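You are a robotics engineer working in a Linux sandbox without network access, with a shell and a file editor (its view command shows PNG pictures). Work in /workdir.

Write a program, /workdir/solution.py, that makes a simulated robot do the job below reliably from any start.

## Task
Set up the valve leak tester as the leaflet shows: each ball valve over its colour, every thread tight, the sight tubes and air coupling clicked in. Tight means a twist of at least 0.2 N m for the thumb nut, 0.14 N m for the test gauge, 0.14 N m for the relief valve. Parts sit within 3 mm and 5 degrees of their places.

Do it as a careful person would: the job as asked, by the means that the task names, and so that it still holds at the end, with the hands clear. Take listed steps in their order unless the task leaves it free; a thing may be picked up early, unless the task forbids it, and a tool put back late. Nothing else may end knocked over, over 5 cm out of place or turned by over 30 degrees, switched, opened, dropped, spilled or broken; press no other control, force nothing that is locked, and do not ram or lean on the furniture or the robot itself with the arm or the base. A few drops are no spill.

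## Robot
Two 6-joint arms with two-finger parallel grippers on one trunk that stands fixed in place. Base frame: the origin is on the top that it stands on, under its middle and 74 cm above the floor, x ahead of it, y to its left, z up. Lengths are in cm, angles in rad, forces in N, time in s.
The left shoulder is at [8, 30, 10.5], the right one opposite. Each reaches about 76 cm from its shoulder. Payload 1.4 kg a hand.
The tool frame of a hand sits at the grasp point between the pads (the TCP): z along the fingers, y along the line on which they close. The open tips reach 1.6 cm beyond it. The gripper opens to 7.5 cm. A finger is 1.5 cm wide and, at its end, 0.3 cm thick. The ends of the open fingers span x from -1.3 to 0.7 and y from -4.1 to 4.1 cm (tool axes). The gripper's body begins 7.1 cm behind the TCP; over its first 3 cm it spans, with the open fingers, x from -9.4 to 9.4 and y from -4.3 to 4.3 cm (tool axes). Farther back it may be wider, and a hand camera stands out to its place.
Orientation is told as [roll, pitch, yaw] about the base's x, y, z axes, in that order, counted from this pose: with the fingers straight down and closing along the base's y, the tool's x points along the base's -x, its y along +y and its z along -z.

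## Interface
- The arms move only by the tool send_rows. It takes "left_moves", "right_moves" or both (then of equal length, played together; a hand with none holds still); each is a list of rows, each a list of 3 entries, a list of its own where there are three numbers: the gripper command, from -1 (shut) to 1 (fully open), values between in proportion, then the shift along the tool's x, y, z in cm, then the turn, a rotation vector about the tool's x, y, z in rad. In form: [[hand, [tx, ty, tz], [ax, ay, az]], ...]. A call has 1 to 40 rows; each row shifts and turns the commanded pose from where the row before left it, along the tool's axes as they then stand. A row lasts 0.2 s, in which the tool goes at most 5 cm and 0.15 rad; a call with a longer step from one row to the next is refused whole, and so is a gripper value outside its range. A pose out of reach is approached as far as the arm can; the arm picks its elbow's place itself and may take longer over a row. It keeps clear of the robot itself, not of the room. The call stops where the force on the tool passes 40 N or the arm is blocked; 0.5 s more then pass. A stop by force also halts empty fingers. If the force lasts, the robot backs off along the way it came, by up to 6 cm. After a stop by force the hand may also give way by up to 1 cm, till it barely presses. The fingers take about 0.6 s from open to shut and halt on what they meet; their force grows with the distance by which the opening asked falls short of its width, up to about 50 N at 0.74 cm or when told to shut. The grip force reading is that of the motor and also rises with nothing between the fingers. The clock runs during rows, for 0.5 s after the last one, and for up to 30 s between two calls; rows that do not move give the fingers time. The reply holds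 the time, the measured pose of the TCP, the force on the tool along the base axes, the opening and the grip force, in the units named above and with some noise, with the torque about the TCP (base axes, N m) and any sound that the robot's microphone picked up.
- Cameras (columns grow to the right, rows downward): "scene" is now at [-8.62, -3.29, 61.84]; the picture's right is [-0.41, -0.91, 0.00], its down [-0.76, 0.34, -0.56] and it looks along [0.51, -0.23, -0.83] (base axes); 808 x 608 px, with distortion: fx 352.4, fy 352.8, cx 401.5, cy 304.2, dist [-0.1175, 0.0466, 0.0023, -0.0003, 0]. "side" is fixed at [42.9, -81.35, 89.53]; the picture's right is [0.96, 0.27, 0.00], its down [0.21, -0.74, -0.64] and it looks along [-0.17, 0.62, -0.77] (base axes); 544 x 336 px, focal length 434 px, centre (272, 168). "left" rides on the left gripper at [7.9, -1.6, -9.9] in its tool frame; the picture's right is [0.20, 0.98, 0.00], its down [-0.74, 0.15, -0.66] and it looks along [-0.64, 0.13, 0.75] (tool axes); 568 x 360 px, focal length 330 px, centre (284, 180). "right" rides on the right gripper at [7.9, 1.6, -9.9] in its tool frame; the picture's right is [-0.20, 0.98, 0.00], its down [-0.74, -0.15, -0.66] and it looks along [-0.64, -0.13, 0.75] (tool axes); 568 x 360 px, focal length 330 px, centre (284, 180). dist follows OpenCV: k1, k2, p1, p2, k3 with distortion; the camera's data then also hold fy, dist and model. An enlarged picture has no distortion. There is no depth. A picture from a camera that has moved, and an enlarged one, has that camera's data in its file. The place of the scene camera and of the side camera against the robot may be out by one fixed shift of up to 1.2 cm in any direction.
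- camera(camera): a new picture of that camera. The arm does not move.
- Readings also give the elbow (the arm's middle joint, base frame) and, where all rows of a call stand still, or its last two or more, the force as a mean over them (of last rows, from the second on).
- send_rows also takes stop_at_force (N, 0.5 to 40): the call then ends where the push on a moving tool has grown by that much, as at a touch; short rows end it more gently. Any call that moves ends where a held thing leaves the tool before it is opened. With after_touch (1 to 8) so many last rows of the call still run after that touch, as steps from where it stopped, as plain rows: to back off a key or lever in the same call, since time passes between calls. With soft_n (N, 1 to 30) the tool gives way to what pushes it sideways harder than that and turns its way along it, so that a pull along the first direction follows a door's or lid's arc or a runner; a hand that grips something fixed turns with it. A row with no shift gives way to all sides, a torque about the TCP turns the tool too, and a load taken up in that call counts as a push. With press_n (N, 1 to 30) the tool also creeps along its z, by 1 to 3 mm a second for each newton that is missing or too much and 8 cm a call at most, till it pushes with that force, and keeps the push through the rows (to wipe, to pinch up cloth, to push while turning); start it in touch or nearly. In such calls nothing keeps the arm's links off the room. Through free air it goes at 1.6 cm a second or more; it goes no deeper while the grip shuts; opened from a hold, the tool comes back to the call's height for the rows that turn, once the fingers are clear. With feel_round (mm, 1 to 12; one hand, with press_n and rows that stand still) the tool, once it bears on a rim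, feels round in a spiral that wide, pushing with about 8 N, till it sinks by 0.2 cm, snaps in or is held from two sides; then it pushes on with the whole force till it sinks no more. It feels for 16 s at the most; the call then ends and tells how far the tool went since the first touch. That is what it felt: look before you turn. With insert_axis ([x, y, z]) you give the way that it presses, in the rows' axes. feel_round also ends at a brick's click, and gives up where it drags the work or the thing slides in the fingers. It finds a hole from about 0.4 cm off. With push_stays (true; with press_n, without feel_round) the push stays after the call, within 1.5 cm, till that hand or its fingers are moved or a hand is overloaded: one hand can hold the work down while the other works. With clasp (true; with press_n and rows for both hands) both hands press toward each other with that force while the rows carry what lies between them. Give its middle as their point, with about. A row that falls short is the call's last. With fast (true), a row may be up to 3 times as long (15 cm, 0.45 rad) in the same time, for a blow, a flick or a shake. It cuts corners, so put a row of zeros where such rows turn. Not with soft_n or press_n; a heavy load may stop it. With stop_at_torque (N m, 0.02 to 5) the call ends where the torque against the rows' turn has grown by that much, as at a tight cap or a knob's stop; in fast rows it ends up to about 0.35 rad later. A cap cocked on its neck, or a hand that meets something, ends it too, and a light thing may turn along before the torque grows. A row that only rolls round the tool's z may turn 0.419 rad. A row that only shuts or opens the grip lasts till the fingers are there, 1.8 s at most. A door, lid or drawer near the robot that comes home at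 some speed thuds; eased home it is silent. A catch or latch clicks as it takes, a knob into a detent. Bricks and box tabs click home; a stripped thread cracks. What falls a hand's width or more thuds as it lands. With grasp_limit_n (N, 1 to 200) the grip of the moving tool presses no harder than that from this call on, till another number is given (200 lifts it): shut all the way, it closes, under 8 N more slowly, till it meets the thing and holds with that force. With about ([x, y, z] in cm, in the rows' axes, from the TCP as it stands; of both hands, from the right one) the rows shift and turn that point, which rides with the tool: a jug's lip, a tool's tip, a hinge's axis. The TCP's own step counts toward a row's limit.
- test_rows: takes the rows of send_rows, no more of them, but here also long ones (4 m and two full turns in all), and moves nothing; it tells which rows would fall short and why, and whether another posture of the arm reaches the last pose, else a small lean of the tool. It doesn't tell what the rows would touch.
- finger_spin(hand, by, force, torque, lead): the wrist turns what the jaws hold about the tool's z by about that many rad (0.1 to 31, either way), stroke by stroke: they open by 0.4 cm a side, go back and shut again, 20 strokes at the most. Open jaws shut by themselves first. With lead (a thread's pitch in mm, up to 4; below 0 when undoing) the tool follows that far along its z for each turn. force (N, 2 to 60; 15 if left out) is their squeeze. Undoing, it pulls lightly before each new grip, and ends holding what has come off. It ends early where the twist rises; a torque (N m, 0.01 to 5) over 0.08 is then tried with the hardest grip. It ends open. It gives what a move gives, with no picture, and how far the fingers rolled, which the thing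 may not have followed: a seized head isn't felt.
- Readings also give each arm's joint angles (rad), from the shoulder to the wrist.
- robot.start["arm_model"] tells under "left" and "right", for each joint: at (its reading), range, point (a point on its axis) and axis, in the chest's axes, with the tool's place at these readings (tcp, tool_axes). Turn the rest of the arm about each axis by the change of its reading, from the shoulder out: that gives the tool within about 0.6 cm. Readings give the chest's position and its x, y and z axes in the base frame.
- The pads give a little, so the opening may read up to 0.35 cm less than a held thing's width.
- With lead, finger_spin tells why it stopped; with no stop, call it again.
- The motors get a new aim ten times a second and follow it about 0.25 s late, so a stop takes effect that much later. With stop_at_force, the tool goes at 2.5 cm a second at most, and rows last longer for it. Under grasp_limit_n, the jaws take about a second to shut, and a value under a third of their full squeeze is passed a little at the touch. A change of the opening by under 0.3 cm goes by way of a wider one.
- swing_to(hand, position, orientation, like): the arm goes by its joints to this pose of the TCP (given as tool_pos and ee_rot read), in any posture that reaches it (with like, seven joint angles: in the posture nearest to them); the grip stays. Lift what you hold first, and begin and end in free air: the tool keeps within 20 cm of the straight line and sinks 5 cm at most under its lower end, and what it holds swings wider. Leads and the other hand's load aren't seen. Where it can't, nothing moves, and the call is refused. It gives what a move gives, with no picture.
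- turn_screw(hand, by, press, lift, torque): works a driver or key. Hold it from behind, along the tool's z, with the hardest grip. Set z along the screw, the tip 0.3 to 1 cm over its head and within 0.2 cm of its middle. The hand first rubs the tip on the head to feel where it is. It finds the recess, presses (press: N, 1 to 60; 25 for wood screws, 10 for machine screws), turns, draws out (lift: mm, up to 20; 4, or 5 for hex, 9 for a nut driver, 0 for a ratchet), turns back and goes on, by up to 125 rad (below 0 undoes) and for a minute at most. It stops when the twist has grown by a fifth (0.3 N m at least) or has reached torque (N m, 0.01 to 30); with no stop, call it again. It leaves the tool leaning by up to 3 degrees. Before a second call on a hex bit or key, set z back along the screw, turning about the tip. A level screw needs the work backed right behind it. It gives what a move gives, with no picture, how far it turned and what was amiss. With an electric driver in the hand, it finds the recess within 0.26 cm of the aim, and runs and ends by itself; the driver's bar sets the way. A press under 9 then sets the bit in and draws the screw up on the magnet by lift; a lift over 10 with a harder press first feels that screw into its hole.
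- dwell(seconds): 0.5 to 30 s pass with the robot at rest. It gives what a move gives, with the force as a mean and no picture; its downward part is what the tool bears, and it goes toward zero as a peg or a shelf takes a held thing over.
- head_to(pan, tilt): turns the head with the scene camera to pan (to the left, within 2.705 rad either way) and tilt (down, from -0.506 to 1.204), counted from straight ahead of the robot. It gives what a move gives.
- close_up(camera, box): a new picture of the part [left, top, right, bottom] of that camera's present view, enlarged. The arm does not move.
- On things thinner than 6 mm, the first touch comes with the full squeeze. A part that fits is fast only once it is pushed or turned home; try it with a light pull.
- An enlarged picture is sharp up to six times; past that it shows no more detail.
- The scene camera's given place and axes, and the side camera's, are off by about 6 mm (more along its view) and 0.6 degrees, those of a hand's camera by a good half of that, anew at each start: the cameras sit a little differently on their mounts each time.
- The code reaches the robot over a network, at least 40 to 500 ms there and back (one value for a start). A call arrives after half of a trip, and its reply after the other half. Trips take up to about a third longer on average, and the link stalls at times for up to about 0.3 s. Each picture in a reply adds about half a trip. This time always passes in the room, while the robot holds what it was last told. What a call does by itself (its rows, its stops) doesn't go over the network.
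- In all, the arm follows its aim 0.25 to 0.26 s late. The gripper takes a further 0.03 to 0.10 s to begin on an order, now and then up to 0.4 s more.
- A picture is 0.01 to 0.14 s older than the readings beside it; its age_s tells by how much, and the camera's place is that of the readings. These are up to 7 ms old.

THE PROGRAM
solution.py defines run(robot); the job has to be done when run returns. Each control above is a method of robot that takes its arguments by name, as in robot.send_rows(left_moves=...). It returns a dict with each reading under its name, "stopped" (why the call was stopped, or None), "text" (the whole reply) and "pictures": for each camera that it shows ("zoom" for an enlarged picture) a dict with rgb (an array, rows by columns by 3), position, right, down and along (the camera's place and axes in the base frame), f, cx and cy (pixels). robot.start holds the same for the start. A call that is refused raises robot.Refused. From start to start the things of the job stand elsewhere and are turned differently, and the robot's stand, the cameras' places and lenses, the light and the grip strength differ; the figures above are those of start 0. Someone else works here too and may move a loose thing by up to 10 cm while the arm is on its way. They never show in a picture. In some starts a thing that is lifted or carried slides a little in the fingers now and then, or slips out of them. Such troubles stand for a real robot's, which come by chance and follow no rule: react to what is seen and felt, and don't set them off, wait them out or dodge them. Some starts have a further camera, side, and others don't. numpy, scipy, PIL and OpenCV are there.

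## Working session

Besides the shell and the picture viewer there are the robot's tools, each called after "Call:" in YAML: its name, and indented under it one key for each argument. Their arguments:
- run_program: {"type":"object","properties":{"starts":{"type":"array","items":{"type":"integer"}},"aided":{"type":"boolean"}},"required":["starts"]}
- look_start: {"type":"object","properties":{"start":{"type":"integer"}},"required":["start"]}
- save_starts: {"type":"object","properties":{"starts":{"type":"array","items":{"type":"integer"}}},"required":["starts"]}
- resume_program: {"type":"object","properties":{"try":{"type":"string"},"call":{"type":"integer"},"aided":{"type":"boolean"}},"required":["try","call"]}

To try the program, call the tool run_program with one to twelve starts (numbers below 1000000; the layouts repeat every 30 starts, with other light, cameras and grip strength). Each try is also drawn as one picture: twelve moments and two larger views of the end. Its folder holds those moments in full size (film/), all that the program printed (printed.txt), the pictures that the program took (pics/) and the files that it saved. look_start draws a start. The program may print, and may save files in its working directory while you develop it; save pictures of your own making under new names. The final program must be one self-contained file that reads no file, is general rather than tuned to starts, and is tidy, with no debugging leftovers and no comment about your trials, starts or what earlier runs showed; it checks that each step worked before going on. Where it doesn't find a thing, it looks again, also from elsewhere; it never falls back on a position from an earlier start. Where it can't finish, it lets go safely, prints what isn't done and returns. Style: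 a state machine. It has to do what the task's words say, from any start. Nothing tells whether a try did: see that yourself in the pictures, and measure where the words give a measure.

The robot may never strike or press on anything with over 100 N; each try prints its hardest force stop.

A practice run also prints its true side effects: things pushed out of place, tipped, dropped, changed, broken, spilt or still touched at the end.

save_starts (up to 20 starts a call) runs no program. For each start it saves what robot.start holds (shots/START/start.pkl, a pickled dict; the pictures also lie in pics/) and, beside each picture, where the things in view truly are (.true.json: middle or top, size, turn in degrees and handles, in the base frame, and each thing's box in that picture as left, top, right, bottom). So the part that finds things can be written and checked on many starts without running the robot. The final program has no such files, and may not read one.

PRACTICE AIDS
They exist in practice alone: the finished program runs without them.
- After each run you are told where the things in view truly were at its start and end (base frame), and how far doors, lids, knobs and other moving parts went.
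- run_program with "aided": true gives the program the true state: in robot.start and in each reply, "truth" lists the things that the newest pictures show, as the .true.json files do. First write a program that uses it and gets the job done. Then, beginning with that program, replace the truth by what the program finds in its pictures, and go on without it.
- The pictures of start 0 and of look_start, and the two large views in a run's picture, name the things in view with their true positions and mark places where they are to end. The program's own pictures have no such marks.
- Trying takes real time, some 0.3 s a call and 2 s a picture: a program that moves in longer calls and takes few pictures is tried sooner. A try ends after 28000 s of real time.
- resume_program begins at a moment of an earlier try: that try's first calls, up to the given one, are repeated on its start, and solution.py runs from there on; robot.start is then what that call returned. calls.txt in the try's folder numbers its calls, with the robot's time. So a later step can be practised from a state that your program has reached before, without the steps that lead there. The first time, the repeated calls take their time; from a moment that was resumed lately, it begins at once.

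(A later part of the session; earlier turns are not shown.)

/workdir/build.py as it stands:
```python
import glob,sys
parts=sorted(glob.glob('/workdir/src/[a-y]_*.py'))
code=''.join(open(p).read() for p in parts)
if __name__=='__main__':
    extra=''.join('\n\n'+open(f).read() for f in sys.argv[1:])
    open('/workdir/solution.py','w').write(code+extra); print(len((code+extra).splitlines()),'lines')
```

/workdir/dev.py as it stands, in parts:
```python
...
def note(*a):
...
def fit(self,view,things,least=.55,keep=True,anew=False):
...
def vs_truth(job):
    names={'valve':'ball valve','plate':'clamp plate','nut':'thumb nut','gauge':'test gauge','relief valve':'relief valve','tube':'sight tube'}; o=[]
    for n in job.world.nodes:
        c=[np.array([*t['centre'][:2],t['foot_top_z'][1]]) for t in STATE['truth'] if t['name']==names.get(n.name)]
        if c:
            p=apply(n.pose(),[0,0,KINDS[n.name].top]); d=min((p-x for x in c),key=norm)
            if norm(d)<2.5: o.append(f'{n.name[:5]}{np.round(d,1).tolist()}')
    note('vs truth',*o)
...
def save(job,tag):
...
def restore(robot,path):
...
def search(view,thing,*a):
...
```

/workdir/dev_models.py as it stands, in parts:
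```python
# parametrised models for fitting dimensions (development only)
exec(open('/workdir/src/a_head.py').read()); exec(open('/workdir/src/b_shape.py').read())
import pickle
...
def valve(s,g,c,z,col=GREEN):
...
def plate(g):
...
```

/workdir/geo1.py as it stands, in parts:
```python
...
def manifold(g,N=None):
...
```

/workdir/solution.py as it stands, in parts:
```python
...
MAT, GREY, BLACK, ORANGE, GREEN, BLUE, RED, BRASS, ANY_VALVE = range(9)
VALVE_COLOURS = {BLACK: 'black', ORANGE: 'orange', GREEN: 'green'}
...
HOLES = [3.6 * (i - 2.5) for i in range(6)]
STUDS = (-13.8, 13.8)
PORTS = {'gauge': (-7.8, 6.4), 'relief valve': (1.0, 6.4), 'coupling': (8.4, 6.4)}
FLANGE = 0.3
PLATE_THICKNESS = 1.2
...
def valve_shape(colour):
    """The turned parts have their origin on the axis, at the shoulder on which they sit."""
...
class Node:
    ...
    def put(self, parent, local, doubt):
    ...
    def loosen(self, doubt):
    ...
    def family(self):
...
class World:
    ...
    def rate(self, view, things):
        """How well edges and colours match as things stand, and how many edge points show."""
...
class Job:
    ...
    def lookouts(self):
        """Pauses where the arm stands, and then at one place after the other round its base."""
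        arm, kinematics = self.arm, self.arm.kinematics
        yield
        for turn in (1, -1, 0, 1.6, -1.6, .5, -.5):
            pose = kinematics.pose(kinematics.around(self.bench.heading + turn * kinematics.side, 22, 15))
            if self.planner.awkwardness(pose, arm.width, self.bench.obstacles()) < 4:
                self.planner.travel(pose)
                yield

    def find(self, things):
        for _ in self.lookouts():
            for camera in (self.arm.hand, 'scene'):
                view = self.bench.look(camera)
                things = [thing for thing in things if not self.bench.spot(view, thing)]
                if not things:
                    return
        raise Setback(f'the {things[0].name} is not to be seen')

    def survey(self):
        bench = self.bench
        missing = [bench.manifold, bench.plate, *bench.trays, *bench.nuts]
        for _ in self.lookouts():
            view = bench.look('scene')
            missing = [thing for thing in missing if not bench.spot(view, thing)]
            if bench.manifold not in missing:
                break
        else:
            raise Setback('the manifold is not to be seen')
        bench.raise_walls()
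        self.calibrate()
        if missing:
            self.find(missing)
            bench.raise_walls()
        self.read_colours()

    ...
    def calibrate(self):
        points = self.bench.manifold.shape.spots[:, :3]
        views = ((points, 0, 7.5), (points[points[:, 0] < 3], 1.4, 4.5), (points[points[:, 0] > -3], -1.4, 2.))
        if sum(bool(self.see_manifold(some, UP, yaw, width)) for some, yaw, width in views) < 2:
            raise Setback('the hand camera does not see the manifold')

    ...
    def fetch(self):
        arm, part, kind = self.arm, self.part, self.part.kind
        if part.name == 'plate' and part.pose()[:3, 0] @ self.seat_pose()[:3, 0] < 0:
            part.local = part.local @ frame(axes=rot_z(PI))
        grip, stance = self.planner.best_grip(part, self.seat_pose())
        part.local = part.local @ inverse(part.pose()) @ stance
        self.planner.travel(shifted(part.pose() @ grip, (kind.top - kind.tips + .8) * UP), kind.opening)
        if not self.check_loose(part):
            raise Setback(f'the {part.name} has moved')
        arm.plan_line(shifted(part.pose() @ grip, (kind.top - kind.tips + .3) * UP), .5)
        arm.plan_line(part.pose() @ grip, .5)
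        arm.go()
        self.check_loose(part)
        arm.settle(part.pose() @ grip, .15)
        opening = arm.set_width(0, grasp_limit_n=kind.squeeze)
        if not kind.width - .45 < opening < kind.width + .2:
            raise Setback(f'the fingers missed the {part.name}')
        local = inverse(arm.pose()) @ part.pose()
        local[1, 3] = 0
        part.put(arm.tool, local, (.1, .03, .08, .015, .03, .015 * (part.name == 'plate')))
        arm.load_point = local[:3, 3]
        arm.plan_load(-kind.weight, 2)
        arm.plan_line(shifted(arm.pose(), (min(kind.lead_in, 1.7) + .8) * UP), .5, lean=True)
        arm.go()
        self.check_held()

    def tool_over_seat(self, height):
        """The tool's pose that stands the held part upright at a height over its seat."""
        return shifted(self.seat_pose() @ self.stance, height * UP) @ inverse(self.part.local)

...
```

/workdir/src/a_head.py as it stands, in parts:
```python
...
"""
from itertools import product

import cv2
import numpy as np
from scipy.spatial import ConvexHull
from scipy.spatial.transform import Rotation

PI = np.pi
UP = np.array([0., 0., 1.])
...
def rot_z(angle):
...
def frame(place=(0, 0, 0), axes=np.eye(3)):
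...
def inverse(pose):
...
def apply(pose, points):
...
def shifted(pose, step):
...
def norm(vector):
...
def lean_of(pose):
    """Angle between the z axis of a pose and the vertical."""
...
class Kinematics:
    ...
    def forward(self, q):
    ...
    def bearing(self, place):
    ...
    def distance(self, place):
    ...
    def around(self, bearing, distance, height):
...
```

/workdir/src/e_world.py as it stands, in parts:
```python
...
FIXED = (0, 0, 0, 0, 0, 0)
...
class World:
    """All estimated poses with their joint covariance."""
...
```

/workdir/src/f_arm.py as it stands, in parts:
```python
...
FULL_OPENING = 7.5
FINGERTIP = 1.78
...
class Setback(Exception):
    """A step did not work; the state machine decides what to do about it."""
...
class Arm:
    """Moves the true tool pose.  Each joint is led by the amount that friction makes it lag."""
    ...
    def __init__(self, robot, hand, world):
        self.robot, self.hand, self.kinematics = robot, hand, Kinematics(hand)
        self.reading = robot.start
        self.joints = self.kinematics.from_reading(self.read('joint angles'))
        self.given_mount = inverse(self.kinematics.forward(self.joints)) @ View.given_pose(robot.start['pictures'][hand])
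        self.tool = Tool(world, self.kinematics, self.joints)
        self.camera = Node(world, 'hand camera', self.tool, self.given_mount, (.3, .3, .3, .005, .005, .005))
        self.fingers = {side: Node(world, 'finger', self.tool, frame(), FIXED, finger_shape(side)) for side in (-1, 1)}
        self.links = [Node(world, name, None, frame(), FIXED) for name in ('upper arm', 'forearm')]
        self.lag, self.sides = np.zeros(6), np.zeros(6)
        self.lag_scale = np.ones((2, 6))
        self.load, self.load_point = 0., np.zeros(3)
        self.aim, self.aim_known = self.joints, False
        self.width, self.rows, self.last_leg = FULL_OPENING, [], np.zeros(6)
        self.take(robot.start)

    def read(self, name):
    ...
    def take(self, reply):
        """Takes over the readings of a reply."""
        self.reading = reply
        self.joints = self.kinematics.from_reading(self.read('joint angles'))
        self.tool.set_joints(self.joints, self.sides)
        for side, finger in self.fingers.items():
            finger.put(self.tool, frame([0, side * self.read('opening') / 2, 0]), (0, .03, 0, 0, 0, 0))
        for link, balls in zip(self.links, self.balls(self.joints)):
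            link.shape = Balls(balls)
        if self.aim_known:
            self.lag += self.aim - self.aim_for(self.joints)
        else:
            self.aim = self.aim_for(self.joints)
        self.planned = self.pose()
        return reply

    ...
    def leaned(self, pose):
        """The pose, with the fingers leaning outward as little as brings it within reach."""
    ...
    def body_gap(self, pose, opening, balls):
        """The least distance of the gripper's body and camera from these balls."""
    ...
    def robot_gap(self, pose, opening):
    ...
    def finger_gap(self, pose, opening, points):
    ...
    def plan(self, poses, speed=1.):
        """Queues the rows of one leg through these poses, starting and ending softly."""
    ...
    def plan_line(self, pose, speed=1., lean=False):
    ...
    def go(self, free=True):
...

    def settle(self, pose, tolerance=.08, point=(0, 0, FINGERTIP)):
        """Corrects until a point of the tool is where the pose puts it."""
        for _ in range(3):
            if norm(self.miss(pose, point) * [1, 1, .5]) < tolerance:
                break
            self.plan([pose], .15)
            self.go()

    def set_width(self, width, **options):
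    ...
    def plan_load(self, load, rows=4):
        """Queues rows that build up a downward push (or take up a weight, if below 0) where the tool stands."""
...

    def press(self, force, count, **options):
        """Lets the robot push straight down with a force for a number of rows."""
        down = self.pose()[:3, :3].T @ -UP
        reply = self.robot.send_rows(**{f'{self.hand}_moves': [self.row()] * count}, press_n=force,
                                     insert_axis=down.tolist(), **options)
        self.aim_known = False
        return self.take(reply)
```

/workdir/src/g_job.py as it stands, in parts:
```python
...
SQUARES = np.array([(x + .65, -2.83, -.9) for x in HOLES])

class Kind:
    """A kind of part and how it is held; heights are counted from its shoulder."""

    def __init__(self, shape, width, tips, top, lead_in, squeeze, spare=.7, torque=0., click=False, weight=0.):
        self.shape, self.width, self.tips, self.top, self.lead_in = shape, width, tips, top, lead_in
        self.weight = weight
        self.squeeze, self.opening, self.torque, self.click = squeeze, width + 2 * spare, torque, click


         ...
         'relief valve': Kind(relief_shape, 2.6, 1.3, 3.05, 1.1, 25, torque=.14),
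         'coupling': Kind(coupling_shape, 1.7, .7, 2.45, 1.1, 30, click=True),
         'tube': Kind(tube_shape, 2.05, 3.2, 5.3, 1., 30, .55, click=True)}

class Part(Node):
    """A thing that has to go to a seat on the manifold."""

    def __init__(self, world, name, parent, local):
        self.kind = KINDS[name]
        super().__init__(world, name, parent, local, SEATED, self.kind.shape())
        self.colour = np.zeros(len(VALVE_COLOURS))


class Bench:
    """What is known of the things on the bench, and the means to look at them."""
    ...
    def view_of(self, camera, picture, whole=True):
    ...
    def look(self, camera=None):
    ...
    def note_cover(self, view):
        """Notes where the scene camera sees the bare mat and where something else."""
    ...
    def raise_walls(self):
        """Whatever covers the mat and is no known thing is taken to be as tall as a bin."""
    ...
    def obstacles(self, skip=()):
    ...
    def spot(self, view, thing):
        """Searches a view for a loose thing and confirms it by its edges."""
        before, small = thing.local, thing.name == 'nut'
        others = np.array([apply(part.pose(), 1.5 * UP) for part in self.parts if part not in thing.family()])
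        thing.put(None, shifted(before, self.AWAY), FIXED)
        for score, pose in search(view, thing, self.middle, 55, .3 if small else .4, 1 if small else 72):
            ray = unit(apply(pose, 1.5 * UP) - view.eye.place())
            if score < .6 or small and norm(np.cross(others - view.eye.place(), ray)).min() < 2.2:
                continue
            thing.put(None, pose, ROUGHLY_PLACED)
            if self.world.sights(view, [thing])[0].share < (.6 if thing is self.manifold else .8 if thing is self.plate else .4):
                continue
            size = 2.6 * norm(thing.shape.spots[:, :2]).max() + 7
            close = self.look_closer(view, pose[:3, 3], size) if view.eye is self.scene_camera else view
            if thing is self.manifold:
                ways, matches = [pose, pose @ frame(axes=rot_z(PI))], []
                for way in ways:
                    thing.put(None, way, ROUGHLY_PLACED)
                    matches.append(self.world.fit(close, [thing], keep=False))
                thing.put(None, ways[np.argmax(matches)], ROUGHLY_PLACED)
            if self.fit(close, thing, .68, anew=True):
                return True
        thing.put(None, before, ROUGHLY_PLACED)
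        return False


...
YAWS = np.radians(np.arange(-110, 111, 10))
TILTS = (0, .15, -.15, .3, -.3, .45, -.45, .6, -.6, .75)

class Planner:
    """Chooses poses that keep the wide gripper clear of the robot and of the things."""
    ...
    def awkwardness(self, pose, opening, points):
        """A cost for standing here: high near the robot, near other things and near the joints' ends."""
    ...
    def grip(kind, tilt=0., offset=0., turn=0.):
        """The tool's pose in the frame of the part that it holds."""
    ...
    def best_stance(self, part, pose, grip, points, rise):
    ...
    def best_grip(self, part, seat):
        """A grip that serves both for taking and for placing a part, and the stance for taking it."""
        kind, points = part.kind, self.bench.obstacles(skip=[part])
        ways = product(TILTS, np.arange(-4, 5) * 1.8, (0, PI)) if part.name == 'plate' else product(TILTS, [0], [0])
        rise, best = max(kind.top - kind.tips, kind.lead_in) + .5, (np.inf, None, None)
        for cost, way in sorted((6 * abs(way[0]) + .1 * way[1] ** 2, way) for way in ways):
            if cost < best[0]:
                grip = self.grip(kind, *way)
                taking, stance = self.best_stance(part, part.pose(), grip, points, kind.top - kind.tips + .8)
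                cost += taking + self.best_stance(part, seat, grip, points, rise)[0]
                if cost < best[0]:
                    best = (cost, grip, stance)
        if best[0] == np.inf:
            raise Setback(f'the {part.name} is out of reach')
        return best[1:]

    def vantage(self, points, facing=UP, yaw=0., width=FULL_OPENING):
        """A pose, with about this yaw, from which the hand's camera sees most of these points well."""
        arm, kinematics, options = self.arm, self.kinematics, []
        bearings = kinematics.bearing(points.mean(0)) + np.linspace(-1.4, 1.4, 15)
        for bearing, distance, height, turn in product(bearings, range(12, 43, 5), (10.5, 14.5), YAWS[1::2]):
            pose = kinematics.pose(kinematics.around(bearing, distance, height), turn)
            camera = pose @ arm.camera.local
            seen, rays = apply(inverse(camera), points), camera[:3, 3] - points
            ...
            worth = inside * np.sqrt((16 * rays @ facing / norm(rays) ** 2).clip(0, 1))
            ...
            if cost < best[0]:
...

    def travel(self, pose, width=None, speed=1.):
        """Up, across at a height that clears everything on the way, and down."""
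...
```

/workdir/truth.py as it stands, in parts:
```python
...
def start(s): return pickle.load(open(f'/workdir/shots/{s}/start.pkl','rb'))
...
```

```bash
cd /workdir; cp src/h_job.py tmp/h_job_old.py; python3 - <<'E'
p='src/g_job.py'; s=open(p).read()
a=s.index('class Kind:'); b=s.index('class Part(Node)')
s=s[:a]+'''@dataclass(eq=False)
class Kind:
    """A kind of part and how it is handled; heights are counted from the shoulder on which it sits."""
    model: object
    width: float            # between the fingers
    tips: float             # height of the fingertips
    top: float
    lead_in: float          # height over its seat at which it first touches
    rest: float = 0.        # height over its seat at which it comes to rest, not yet screwed or clicked in
    squeeze: float = 30.
    spare: float = .7       # gap to each open finger
    weight: float = 0.
    pitch: float = 0.
    twist: float = 0.       # N m that count as tight
    clicks: bool = False

    @property
    def opening(self):
        return self.width + 2 * self.spare


KINDS = {'valve': Kind(lambda: valve_shape(ANY_VALVE), 1.3, .55, 1.7, 1.7),
         'plate': Kind(plate_shape, 4.4, .15, 1.2, 3., squeeze=60, weight=2.8),
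         'nut': Kind(nut_shape, 2.75, .5, 1.5, 1.75, rest=.7, pitch=.125, twist=.2),
         'gauge': Kind(gauge_shape, 4.2, 1.1, 2.8, 1.05, rest=.28, pitch=.09, twist=.14),
         'relief valve': Kind(relief_shape, 2.6, 1.3, 3.05, 1.05, rest=.28, pitch=.09, twist=.14),
         'coupling': Kind(coupling_shape, 1.7, .7, 2.45, 1.1, rest=.75, clicks=True),
         'tube': Kind(tube_shape, 2.05, 3.2, 5.3, 1.3, rest=.3, spare=.55, clicks=True)}


'''+s[b:]
s=s.replace("self.kind.shape())","self.kind.model())")
s=s.replace("np.arange(-4, 5) * 1.8, (0, PI))","(0, -1, 1, -2, 2), (0, PI))").replace("6 * abs(way[0]) + .1 * way[1] ** 2","6 * abs(way[0]) + way[1] ** 2")
s=s.replace("TILTS = (0, .15, -.15, .3, -.3, .45, -.45, .6, -.6, .75)","TILTS = (0, .15, -.15, .3, -.3, .45, -.45, .6, -.6, .75, .9)")
s=s.replace('''        before, small = thing.local, thing.name == 'nut'
''','''        before, small = thing.local, thing.name == 'nut'
        for member in thing.family():
            member.colour = np.zeros(len(VALVE_COLOURS))
''')
s=s.replace('''    def vantage(self, points''','''    def round_part(self, part, yaw):
        """The tool's pose for turning an upright part, at a yaw from the outward direction."""
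        place = part.place() + .1 * UP
        return frame(place, rot_z(self.kinematics.bearing(place) + yaw)) @ self.grip(part.kind)

    def stroke(self, part):
        """The first and the last yaw of the longest free clockwise turn round a part."""
        yaws, points = np.linspace(1.9, -1.9, 39), self.bench.obstacles(skip=[part])
        costs = np.array([self.awkwardness(self.round_part(part, yaw), part.kind.opening, points) for yaw in yaws])
        for allowed in (2, 5, 9, 14):
            runs = np.flatnonzero(np.diff(np.r_[0, costs < allowed, 0])).reshape(-1, 2)
            first, last = max(runs, key=np.diff, default=(0, 0))
            if last - first > 10:
                return yaws[first], yaws[last - 1]
        raise Setback(f'there is no room to turn the {part.name}')

    def vantage(self, points''')
open(p,'w').write(s)
p='src/a_head.py'; s=open(p).read()
s=s.replace("from itertools import product\n","from dataclasses import dataclass\nfrom itertools import product\n").replace("from scipy.spatial import ConvexHull\n","from scipy.optimize import linear_sum_assignment\nfrom scipy.spatial import ConvexHull\n")
open(p,'w').write(s)
p='src/f_arm.py'; s=open(p).read()
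s=s.replace("        self.take(robot.start)\n","        self.snapped = False\n        self.take(robot.start)\n")
s=s.replace("        self.reading = reply\n","        self.reading = reply\n        self.snapped |= 'snap' in reply['text']\n")
s=s[:s.index("\n    def press(self")]
s=s.replace('''tolerance=.08, point=(0, 0, FINGERTIP)):''','''tolerance=.15, point=(0, 0, FINGERTIP)):''').replace("        for _ in range(3):\n            if norm(self.miss","        for _ in range(2):\n            if norm(self.miss")
s=s.replace("            self.plan([pose], .15)\n            self.go()","            self.plan([pose], .15)\n            self.go(free=False)")
open(p,'w').write(s)
E
cat > src/h_job.py <<'E'


# ---------------------------------------------------------------- the job

PLATE_TOP = FLANGE + PLATE_THICKNESS
WASHER = .09


class Seat:
    """A place on the manifold and the part that goes there."""

    def __init__(self, label, name, *place):
        self.label, self.name, self.local = label, name, frame(place)
        self.part = None


class Job:
    """The state machine.  Each state does one thing, checks it and returns the next state."""
    SETBACKS_PER_STEP = 8

    def __init__(self, robot):
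        self.bench = Bench(robot)
        self.robot, self.arm, self.world = robot, self.bench.arm, self.bench.world
        self.planner = Planner(self.bench)
        self.valve_seats = [Seat(f'ball valve {i + 1}', 'valve', x, 0, 0) for i, x in enumerate(HOLES)]
        left, right = (Seat(f'thumb nut {i + 1}', 'nut', x, 0, PLATE_TOP) for i, x in enumerate(STUDS))
        gauge, relief = (Seat(name, name, *PORTS[name], WASHER) for name in ('gauge', 'relief valve'))
        clicked = [Seat('air coupling', 'coupling', *PORTS['coupling'], 0)]
        clicked += [Seat(f'sight tube {i + 1}', 'tube', x, 0, PLATE_TOP) for i, x in enumerate(HOLES)]
        # The plate rocks on the valves, so both nuts come down on it before either is tightened.
        self.steps = [(self.survey, None),
                      *[(self.place, seat) for seat in self.valve_seats],
                      (self.place, Seat('clamp plate', 'plate', 0, 0, FLANGE)),
                      *[(state, seat) for seat in (left, right) for state in (self.place, self.run_down)],
                      (self.tighten, right), (self.tighten, left),
                      *[(state, seat) for seat in (gauge, relief) for state in (self.place, self.run_down, self.tighten)],
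                      *[(self.place, seat) for seat in clicked],
                      (self.park, None)]
        self.setbacks, self.stance, self.idle_twists = 0, None, []

    @property
    def seat(self):
        return self.steps[0][1]

    @property
    def part(self):
        return self.seat.part

    def run(self):
        state = self.survey
        while state:
            try:
                state = state()
            except (Setback, self.robot.Refused) as trouble:
                print(f'Setback: {trouble}.')
                self.setbacks += 1
                if state == self.give_up:
                    break
                state = self.recover if self.setbacks < self.SETBACKS_PER_STEP else self.give_up
        for state, seat in self.steps:
            print('Not done:', state.__name__.replace('_', ' '), seat.label if seat else '')
        if not self.steps:
            print('The leak tester is set up.')

    def next_step(self):
        self.steps.pop(0)
        self.setbacks = 0
        return self.steps[0][0] if self.steps else None

    # ------------------------------------------------------------ looking

    def lookouts(self):
        """Pauses where the arm stands, and then at one place after the other round its base."""
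        arm, kinematics = self.arm, self.arm.kinematics
        yield
        for turn in (1, -1, 0, 1.6, -1.6, .5, -.5):
            pose = kinematics.pose(kinematics.around(self.bench.heading + turn * kinematics.side, 22, 15))
            if self.planner.awkwardness(pose, arm.width, self.bench.obstacles()) < 4:
                self.planner.travel(pose)
                yield

    def find(self, things):
        for _ in self.lookouts():
            for camera in (self.arm.hand, 'scene'):
                view = self.bench.look(camera)
                things = [thing for thing in things if not self.bench.spot(view, thing)]
                if not things:
                    return
        raise Setback(f'the {things[0].name} is not to be seen')

    def see_manifold(self, points, facing=UP, yaw=0., width=FULL_OPENING):
        bench, pose = self.bench, self.bench.manifold.pose()
        self.planner.travel(self.planner.vantage(apply(pose, points), pose[:3, :3] @ facing, yaw, width), width)
        view = bench.look()
        return bench.fit(view, bench.manifold, .65) or bench.spot(view, bench.manifold)

    def calibrate(self):
        points = self.bench.manifold.shape.spots[:, :3]
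        views = ((points, 0, 7.5), (points[points[:, 0] < 3], 1.4, 4.5), (points[points[:, 0] > -3], -1.4, 2.))
        if sum(bool(self.see_manifold(some, UP, yaw, width)) for some, yaw, width in views) < 2:
            raise Setback('the hand camera does not see the manifold')

    def read_colours(self):
        for yaw in (0, 1.5, -1.5, .7, -.7):
            unread = self.bench.strip.max(1) < .7
            if unread.any():
                self.see_manifold(SQUARES[unread], np.array([0, -1., 0]), yaw)
        if (self.bench.strip.max(1) < .4).sum() > 1:
            raise Setback('the colours on the manifold cannot be read')

    def still_there(self):
        """Looks whether the loose part stands where it was, and refines its place."""
        owner = self.part.parent or self.part
        owner.loosen((.1, .1, 0, 0, 0, .01))
        view = self.bench.look()
        return self.bench.fit(view, owner, .62) and self.world.rate(view, [self.part])[0] > .5

    def look_at_held(self):
        """Measures how the part sits in the fingers, where it may have slid, and where its seat is."""
        view, part = self.bench.look(), self.part
        long = part.name == 'plate'
        part.loosen((.03, .01, .03, .005, .01, .003 * long))
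        steady, covariance = self.world.fit(view, [part], keep=False), self.world.covariance.copy()
        part.loosen((.5, .02, .5, .02, .2, .02 * long))
        if self.world.fit(view, [part], keep=False) < steady + .04:
            self.world.covariance = covariance
        seen = self.world.fit(view, [part])
        self.bench.fit(view, self.bench.manifold)
        if not seen:
            raise Setback(f'the {part.name} is not seen in the fingers')

    def seated_height(self):
        """Measures how high the part stands over its seat."""
        view, part = self.bench.look(), self.part
        self.bench.fit(view, self.bench.manifold) or self.world.fit(view, [part])
        offset = part.local[:3, 3] - self.seat.local[:3, 3]
        if self.world.rate(view, [part])[0] < .5 or norm(offset[:2]) > .25 or lean_of(part.local) > .07:
            raise Setback(f'the {part.name} is not on its seat')
        return offset[2]

    # ------------------------------------------------------------ small moves

    def seat_pose(self):
        return self.bench.manifold.pose() @ self.seat.local

    def tool_over_seat(self, height):
        """The tool's pose that stands the held part upright at a height over its seat."""
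        return shifted(self.seat_pose() @ self.stance, height * UP) @ inverse(self.part.local)

    def height(self):
        return (self.part.place() - self.seat_pose()[:3, 3])[2]

    def bring_to(self, height, free=False):
        self.arm.plan_line(self.tool_over_seat(height), .3)
        self.arm.go(free)

    def push(self, force):
        self.arm.plan_load(force - self.part.kind.weight, 3)
        self.arm.go(free=False)

    def rise(self, by):
        self.arm.plan_line(shifted(self.arm.pose(), by * UP), .6, lean=True)
        self.arm.go()

    def holding(self):
        kind = self.part.kind
        return self.arm.width == 0 and kind.width - .45 < self.arm.read('opening') < kind.width + .25

    def grasp(self, squeeze):
        self.arm.set_width(0, grasp_limit_n=squeeze)
        if not self.holding():
            raise Setback(f'the fingers missed the {self.part.name}')

    def reach_round(self, yaw):
        """Brings the open fingers down round the seated part."""
        arm, kind = self.arm, self.part.kind
        pose = self.planner.round_part(self.part, yaw)
        self.planner.travel(arm.leaned(shifted(pose, (kind.top - kind.tips + .8) * UP)), kind.opening)
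        self.seated_height()
        arm.plan_line(self.planner.round_part(self.part, yaw), .5, lean=True)
        arm.go()

    def turn(self, start, end):
        yaws = np.linspace(start, end, int(abs(end - start) / .1) + 2)[1:]
        self.arm.plan([self.planner.round_part(self.part, yaw) for yaw in yaws])
        self.arm.go(free=self.arm.width > 0)
        return self.arm.read('moment')[2]

    # ------------------------------------------------------------ states

    def survey(self):
        bench = self.bench
        missing = [bench.manifold, bench.plate, *bench.trays, *bench.nuts]
        for _ in self.lookouts():
            view = bench.look('scene')
            missing = [thing for thing in missing if not bench.spot(view, thing)]
            if bench.manifold not in missing:
                break
        else:
            raise Setback('the manifold is not to be seen')
        bench.raise_walls()
        self.calibrate()
        if missing:
            self.find(missing)
            bench.raise_walls()
        self.read_colours()
        return self.next_step

    def choose(self):
        """The loose part for this seat: the valve of its colour, else the one that lies nearest."""
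        loose = [part for part in self.bench.parts if part.name == self.seat.name and part.parent is not self.bench.manifold]
        loose.sort(key=lambda part: norm(part.place() - self.seat_pose()[:3, 3]))
        if self.seat.name != 'valve':
            return loose[0]
        squares = self.bench.strip[self.valve_seats.index(self.seat):] + .02
        valves = np.array([valve.colour for valve in loose]) + .02
        alike = (squares / squares.sum(1, keepdims=True)) @ (valves / valves.sum(1, keepdims=True)).T
        return loose[linear_sum_assignment(alike.round(1), maximize=True)[1][0]]

    def place(self):
        """Chooses a part and takes the open hand over it."""
        self.seat.part = part = self.choose()
        kind = part.kind
        if part.name == 'plate' and part.pose()[:3, 0] @ self.seat_pose()[:3, 0] < 0:
            part.local = part.local @ frame(axes=rot_z(PI))
        self.grip, stance = self.planner.best_grip(part, self.seat_pose())
        part.local = part.local @ inverse(part.pose()) @ stance
        self.planner.travel(shifted(part.pose() @ self.grip, (kind.top - kind.tips + .8) * UP), kind.opening)
        if not self.still_there():
            return self.look_for
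        return self.pick_up if self.choose().colour.argmax() == part.colour.argmax() else self.place

    def pick_up(self):
        arm, part, kind = self.arm, self.part, self.part.kind
        arm.plan_line(shifted(part.pose() @ self.grip, (kind.top - kind.tips + .3) * UP), .5)
        arm.plan_line(part.pose() @ self.grip, .5)
        arm.go()
        if not self.still_there():
            raise Setback(f'the {part.name} has moved')
        arm.settle(part.pose() @ self.grip, .2)
        self.grasp(kind.squeeze)
        local = inverse(arm.pose()) @ part.pose()
        local[1, 3] = 0
        part.put(arm.tool, local, (.1, .03, .08, .015, .03, .015 * (part.name == 'plate')))
        arm.load_point = local[:3, 3]
        arm.plan_load(-kind.weight, 2)
        self.rise(min(kind.lead_in, 1.7) + .8)
        self.look_at_held()
        return self.carry

    def carry(self):
        arm, part, kind = self.arm, self.part, self.part.kind
        cost, stance = self.planner.best_stance(part, self.seat_pose(), inverse(part.local), self.bench.obstacles(),
                                                kind.lead_in + .5)
        if cost == np.inf:
            raise Setback(f'the {part.name} sits askew in the fingers')
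        self.stance = inverse(self.seat_pose()) @ stance
        self.planner.travel(arm.leaned(self.tool_over_seat(kind.lead_in + 1.2)), speed=.6 if kind.weight else 1)
        self.look_at_held()
        self.bring_to(kind.lead_in + .45, free=True)
        self.look_at_held()
        arm.settle(self.tool_over_seat(kind.lead_in + .3), point=part.local[:3, 3])
        return self.insert

    def insert(self):
        """Lowers the part by short steps, so that the soft arm pushes only gently where it catches."""
        kind, pushes = self.part.kind, [8, 4]
        self.arm.snapped = False
        while self.height() > kind.rest + .15:
            before = self.height()
            self.bring_to(max(before - .8, kind.rest - .2))
            if kind.weight:
                self.look_at_held()
            if lean_of(self.part.pose()) > (.04 if kind.weight else .12):
                raise Setback(f'the {self.part.name} has caught on an edge')
            if self.height() > before - .1:
                if not pushes:
                    raise Setback(f'the {self.part.name} does not go in')
                self.push(pushes.pop())
        return self.click if kind.clicks else self.let_go

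    def click(self):
        for force in (7, 13, 19, 25):
            if not self.arm.snapped:
                self.push(force)
        home = self.height() < .35
        self.push(-2)
        self.bring_to(.5)
        if not home or self.height() > .42:
            raise Setback(f'the {self.part.name} has not clicked in')
        self.arm.plan_load(0, 1)
        self.bring_to(.1)
        return self.let_go

    def let_go(self):
        arm, part, kind = self.arm, self.part, self.part.kind
        if arm.load:
            self.push(kind.weight)
        arm.set_width(kind.opening)
        rest = kind.rest if kind.pitch else 0
        part.put(self.bench.manifold, shifted(self.seat.local @ self.stance, rest * UP), (.1, .1, .15, .02, .02, 0))
        self.rise(kind.top - kind.tips + 1)
        if self.seated_height() > rest + .25:
            raise Setback(f'the {part.name} stands too high')
        return self.next_step

    def run_down(self):
        """Spins the part down its thread, stroke by stroke, until it all but touches."""
        arm, part, kind = self.arm, self.part, self.part.kind
        first, last = self.planner.stroke(part)
        self.reach_round(first)
        for _ in range(int(2 * kind.rest / kind.pitch * 2 * PI / (first - last)) + 3):
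            angle = min((self.seated_height() - .01) / kind.pitch * 2 * PI, first - last)
            if angle < .6:
                return self.next_step
            self.grasp(14)
            self.idle_twists.append(self.turn(first, first - angle))
            arm.set_width(kind.opening)
            part.local[2, 3] -= angle / (2 * PI) * kind.pitch
            part.loosen((0, 0, .03, 0, 0, 0))
            self.turn(first - angle, first)
        raise Setback(f'the {part.name} does not take its thread')

    def tighten(self):
        """Turns on in small steps until the twist, beyond the joints' friction, is twice what is asked."""
        arm, kind = self.arm, self.part.kind
        friction = np.median(self.idle_twists)
        first, last = self.planner.stroke(self.part)
        self.reach_round(first)
        for _ in range(int(16 / (first - last)) + 1):
            self.grasp(200)
            yaw, twist = first, .1
            while yaw > last and twist < 2 * kind.twist:
                step = min(.07 if twist > .06 else .25, yaw - last + .01)
                twist, yaw = self.turn(yaw, yaw - step) - friction, yaw - step
            arm.set_width(kind.opening)
            if twist >= 2 * kind.twist:
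                break
            self.turn(yaw, first)
        self.rise(kind.top - kind.tips + 1)
        self.part.loosen((0, 0, .1, 0, 0, 0))
        if self.seated_height() > .15 or twist < 2 * kind.twist:
            raise Setback(f'the {self.part.name} does not come tight')
        return self.next_step

    def look_for(self):
        self.find([self.part.parent or self.part])
        raise Setback(f'the {self.part.name} was not where it had been seen')

    def recover(self):
        """Gets the hand clear and takes the step up again where that is possible."""
        arm, part = self.arm, self.seat and self.part
        arm.rows = []
        arm.aim_known = False
        arm.take(self.robot.dwell(seconds=.5))
        if part and part.parent is arm.tool:
            if not self.holding():
                raise NotImplementedError('dropped')
            arm.load = -part.kind.weight
            self.rise(max(part.kind.lead_in + 1.2 - self.height(), .5))
            self.look_at_held()
            return self.carry
        arm.load = 0
        if part:
            arm.set_width(part.kind.opening)
            self.rise(3)
            if part.parent is self.bench.manifold and self.steps[0][0] == self.place:
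                raise NotImplementedError('badly seated')
        return self.steps[0][0]

    def park(self):
        for _ in zip(range(2), self.lookouts()):
            pass
        return self.next_step

    def give_up(self):
        self.arm.set_width(FULL_OPENING)


def run(robot):
    Job(robot).run()
E
cat > full.py <<'E'
_run=Job.run
def _wrap(name):
    f=getattr(Job,name)
    def g(self):
        note('STATE',name,self.seat.label if self.steps and self.seat else '')
        if name in('recover','look_for','give_up') or name=='place' and self.seat.label in('clamp plate','thumb nut 1','gauge','air coupling') and not self.setbacks:
            import traceback; name=='place' or note(STATE.get('why','')); save(self,name)
            if name!='place':
                note('TRUTH',[(t['name'],t['centre'],t['yaw'],t['tilt']) for t in STATE['truth']])
        try: return f(self)
        except Exception as e:
            import traceback; note('SETBACK',repr(e),[f'{x.name}:{x.lineno}' for x in traceback.extract_tb(e.__traceback__)[1:]]); raise
    g.__name__=name; setattr(Job,name,g)
for _n in 'survey place pick_up carry insert click let_go run_down tighten look_for recover park give_up'.split(): _wrap(_n)
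_sh=Job.seated_height
def _seated(self):
    h=_sh(self); note('SEATED',h,self.part.local[:3,3],lean_of(self.part.local)); return h
Job.seated_height=_seated
_bt=Job.bring_to
def _bring(self,h,free=False):
    _bt(self,h,free); note('OFF',h,self.part.place()-self.seat_pose()[:3,3],'lean',lean_of(self.part.pose()),'held',self.part.local[:3,3])
Job.bring_to=_bring
@guarded
def run(robot):
    if RESUME: job=restore(robot,RESUME[0]); job.steps=[(getattr(job,s.__name__),t) for s,t in job.steps]; job.survey=getattr(job,RESUME[1]); job.run(); return
    job=STATE['job']=Job(robot); job.run()
RESUME=None
E
python3 build.py dev.py full.py; python3 -c "import ast;ast.parse(open('/workdir/solution.py').read())"; ls /workdir/truth.py; cat truth.py
```

```text
1877 lines
/workdir/truth.py
import json,glob,pickle,numpy as np
def things(s):
    o={}
    for f in glob.glob(f'/workdir/shots/{s}/pics/*.true.json'):
        for t in json.load(open(f))['things']:
            o[(t['name'],tuple(t['centre']))]=t
    return list(o.values())
def start(s): return pickle.load(open(f'/workdir/shots/{s}/start.pkl','rb'))
if __name__=='__main__':
  names={}
  for s in range(30):
    T=things(s); st=start(s)
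    d={}
    for t in T:
        d.setdefault(t['name'],[]).append(t); names[t['name']]=t
    line=f"{s:2d} {'S' if 'side' in st['pictures'] else '-'} "
    for n in ['ball valve','clamp plate','thumb nut','sight tube','test gauge']:
        if n in d:
            c=np.mean([t['centre'] for t in d[n]],0)
            if n=='thumb nut': line+=' nut '+' '.join(f"({t['centre'][0]:.0f},{t['centre'][1]:.0f})" for t in d[n])
            else: line+=f" {n[:5]}{len(d[n])} ({c[0]:.0f},{c[1]:.0f},{d[n][0]['yaw']:.0f})"
    p=st['pictures']['scene']
    print(line, '| cam',p['position'],p['rgb'].shape[:2],round(p['f']), st['head pan, tilt'], 'L',np.round(st['left_tool_pos']),'R',np.round(st['right_tool_pos']), st['chest position'])
  for n,t in names.items(): print(t)
```

```bash
cd /workdir; cat > mock.py <<'E'
import build, sys, time, pickle, os, json
exec(build.code); import truth
np.set_printoptions(suppress=True,linewidth=220,precision=2)
class Refused(Exception): pass
class Mock:
    Refused=Refused
    def __init__(s,n): s.start=truth.start(n); s.start.setdefault('text',''); s.job=None; s.calls=0; s.rows=0; s.pics=0; s.lim=0; s.worst={}; s.tag=''
    def bind(s,job):
        s.job=job; a=job.arm; s.k=a.kinematics; s.q=a.joints.copy(); s.cmd=s.k.forward(s.q); s.open=7.5
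    def reply(s):
        a=s.job.arm; h=a.hand; q=s.q.copy(); k=s.k
        q=np.array(a.joints) if s.follow else q
        s.q=q.copy(); r=q.copy(); r[0]*=-k.side; r[4]=k.side*(r[4]-PI/2)+PI/2; r[5]*=k.side
        s.calls+=1
        return {'stopped':None,'text':'snap','clock':0,f'{h}_joint angles':[r[0],r[1],0,r[2],r[3],r[4],r[5]],f'{h}_opening':s.open,f'{h}_moment':[0,0,1. if s.lim==200 and s.open>0 and a.width==0 else 0]}
    follow=True
    def send_rows(s,grasp_limit_n=None,**m):
        rows=list(m.values())[0]; s.rows+=len(rows); assert len(rows)<=40
        s.lim=grasp_limit_n or s.lim
        for g,t,r in rows: assert norm(np.array(t))<=5 and norm(np.array(r))<=.15
        w=(rows[-1][0]+1)/2*7.5; s.open=w if w>0 else s.job.part.kind.width-.05
        return s.reply()
    def swing_to(s,**k): return s.reply()
    def dwell(s,**k): return s.reply()
def place_truth(b,n):
    T=truth.things(n); get=lambda name:[t for t in T if t['name']==name]
    p=truth.start(n)['pictures']['scene']; v=b.view_of('scene',p)
    pl=get('clamp plate'); m=search(v,b.manifold,(30,0),55,.4,72)[0][1]
    if pl and (np.array(pl[0]['centre'])-m[:3,3])@m[:3,1]<0: m=m@frame(axes=rot_z(PI))
    b.manifold.put(None,m,FIXED)
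    b.plate.put(None,frame([*pl[0]['centre'][:2],1.2],rot_z(np.radians(pl[0]['yaw']))) if pl else shifted(m@frame([0,16,0]),-1.6*UP),FIXED)
    for tray,name,dflt in zip(b.trays,('ball valve','sight tube','test gauge'),((-24,-6),(25,-2),(29,15))):
        c=get(name); z=tray.local[2,3]
        if len(c)==6:
            P=np.array([t['centre'][:2] for t in c]); mid=P.mean(0); d=np.linalg.svd(P-mid)[2][0]; tray.put(None,frame([*mid,z],rot_z(np.arctan2(d[1],d[0]))),FIXED)
        elif name=='test gauge' and c: tray.put(None,frame([*c[0]['centre'][:2],z],rot_z(np.radians(c[0]['yaw']))),FIXED)
        else:
            f=search(v,tray,m[:3,3],45,.4,72)[0]; tray.put(None,f[1] if f[0]>.6 else frame([*apply(m,[*dflt,0])[:2],z],m[:3,:3]),FIXED)
    c=[t['centre'][:2] for t in get('thumb nut')]+[apply(m,[-22,14,0])[:2],apply(m,[-26,5,0])[:2]]
    for nut,x in zip(b.nuts,c): nut.put(None,frame([*x,0]),FIXED)
    b.note_cover(v); b.raise_walls()
    b.strip=np.eye(3)[[1,0,2,2,1,0]]
    for valve,c in zip(b.trays[0].family()[1:],(0,1,2,2,1,0)): valve.colour=np.eye(3)[c]*3
World.fit=lambda *a,**k:.9; World.rate=lambda *a:(.9,1,100); Bench.fit=lambda *a,**k:.9
def look(b,c=None): b.robot.pics+=1
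Bench.look=look
_step=Arm.step_to
def step(a,j):
    _step(a,j); R=a.robot; job=R.job; pose=a.kinematics.forward(j); b=job.bench
    if R.key!=(len(job.steps),R.tag): R.key=(len(job.steps),R.tag); R.pts=b.obstacles(skip=[job.part] if job.seat else [])
    o=max(a.width,R.open); pts=R.pts[norm(R.pts[:,:2]-pose[:2,3])<16]; g={'self':a.robot_gap(pose,o)}
    if len(pts): g['finger']=a.finger_gap(pose,o,pts); g['body']=a.body_gap(pose,o,np.c_[pts,np.zeros(len(pts))])
    w=b.walls[norm(b.walls[:,:2]-pose[:2,3])<16]
    if len(w): g['wall']=a.body_gap(pose,o,np.c_[w,np.zeros(len(w))])
    for k,v in g.items():
        if v<R.worst.get(k,(99,))[0]: R.worst[k]=(round(float(v),1),job.seat and job.seat.label,R.tag)
Arm.step_to=step
_bg=Planner.best_grip
def bg(p,part,seat):
    g,st=_bg(p,part,seat); t=np.arcsin(g[0,2]*np.sign(-g[0,0]))
    if abs(t)>.01 or abs(g[0,3]+1.28*np.sin(t)*np.sign(-g[0,0]))>.3: p.arm.robot.info.append(f'{part.name[:5]}:{t:.2f}'+(f'/{g[0,3]:.1f}' if part.name=='plate' else ''))
    return g,st
Planner.best_grip=bg
_st=Planner.stroke
def st(p,part):
    r=_st(p,part)
    if r[0]-r[1]<3.5: p.arm.robot.info.append(f'{part.name[:3]}[{r[0]:.1f},{r[1]:.1f}]')
    return r
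Planner.stroke=st
for name in 'place pick_up carry insert click let_go run_down tighten recover park'.split():
    def w(f,name):
        def g(s): s.robot.tag=name; return f(s)
        g.__name__=name; return g
    setattr(Job,name,w(getattr(Job,name),name))
def survey(s): s.robot.tag='survey'; s.calibrate(); return s.next_step
Job.survey=survey
if __name__=='__main__':
  for n in map(int,sys.argv[1:]):
    t0=time.time(); R=Mock(n); R.info=[]; R.key=None; job=Job(R); R.bind(job); place_truth(job.bench,n); k=job.arm.kinematics; m=job.bench.manifold.pose()
    print(n,job.arm.hand,'r',[round(float(k.distance(apply(m,[*p,0])))) for p in [(-13.8,0),(0,0),(13.8,0),*PORTS.values()]],'trays',[round(float(k.distance(t.place()))) for t in job.bench.trays+job.bench.nuts+[job.bench.plate]],flush=True)
    job.run(); print('   ',R.calls,'calls',R.rows,'rows',R.pics,'pics',f'{time.time()-t0:.0f}s',R.worst,' '.join(dict.fromkeys(R.info)),flush=True)
E
export OMP_NUM_THREADS=1 OPENBLAS_NUM_THREADS=1; time python3 mock.py 1 3 0 2>&1 | tail -30
```

```text
Setback: the coupling has not clicked in.
Setback: the coupling has not clicked in.
Setback: the coupling has not clicked in.
Not done: place air coupling
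Not done: place sight tube 1
Not done: place sight tube 2
Not done: place sight tube 3
Not done: place sight tube 4
Not done: place sight tube 5
Not done: place sight tube 6
Not done: park 
    443 calls 3630 rows 171 pics 17s {'self': (0.7, 'thumb nut 2', 'tighten'), 'finger': (0.4, 'ball valve 6', 'insert'), 'body': (0.7, 'clamp plate', 'insert'), 'wall': (-0.5, 'clamp plate', 'pick_up')} valve:-0.15 valve:-0.30 plate:-0.45/-2.6 nut[1.2,0.1] nut[1.3,0.1] rel[1.9,0.0]
0 right r [28, 30, 37, 34, 36, 39] trays [19, 36, 56, 34, 47, 46]
Setback: the coupling has not clicked in.
Setback: the coupling has not clicked in.
Setback: the coupling has not clicked in.
Setback: the coupling has not clicked in.
Setback: the coupling has not clicked in.
Setback: the coupling has not clicked in.
Setback: the coupling has not clicked in.
Setback: the coupling has not clicked in.
Not done: place air coupling
Not done: place sight tube 1
Not done: place sight tube 2
Not done: place sight tube 3
Not done: place sight tube 4
Not done: place sight tube 5
Not done: place sight tube 6
Not done: park 
    334 calls 3281 rows 144 pics 14s {'self': (2.3, 'ball valve 6', 'pick_up'), 'wall': (2.4, 'clamp plate', 'place'), 'finger': (0.4, 'ball valve 6', 'insert'), 'body': (3.9, 'ball valve 6', 'let_go')} valve:-0.15 gauge:0.45 relie:0.30 coupl:0.75
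real	0m45.817s
user	0m45.318s
sys	0m0.296s
```

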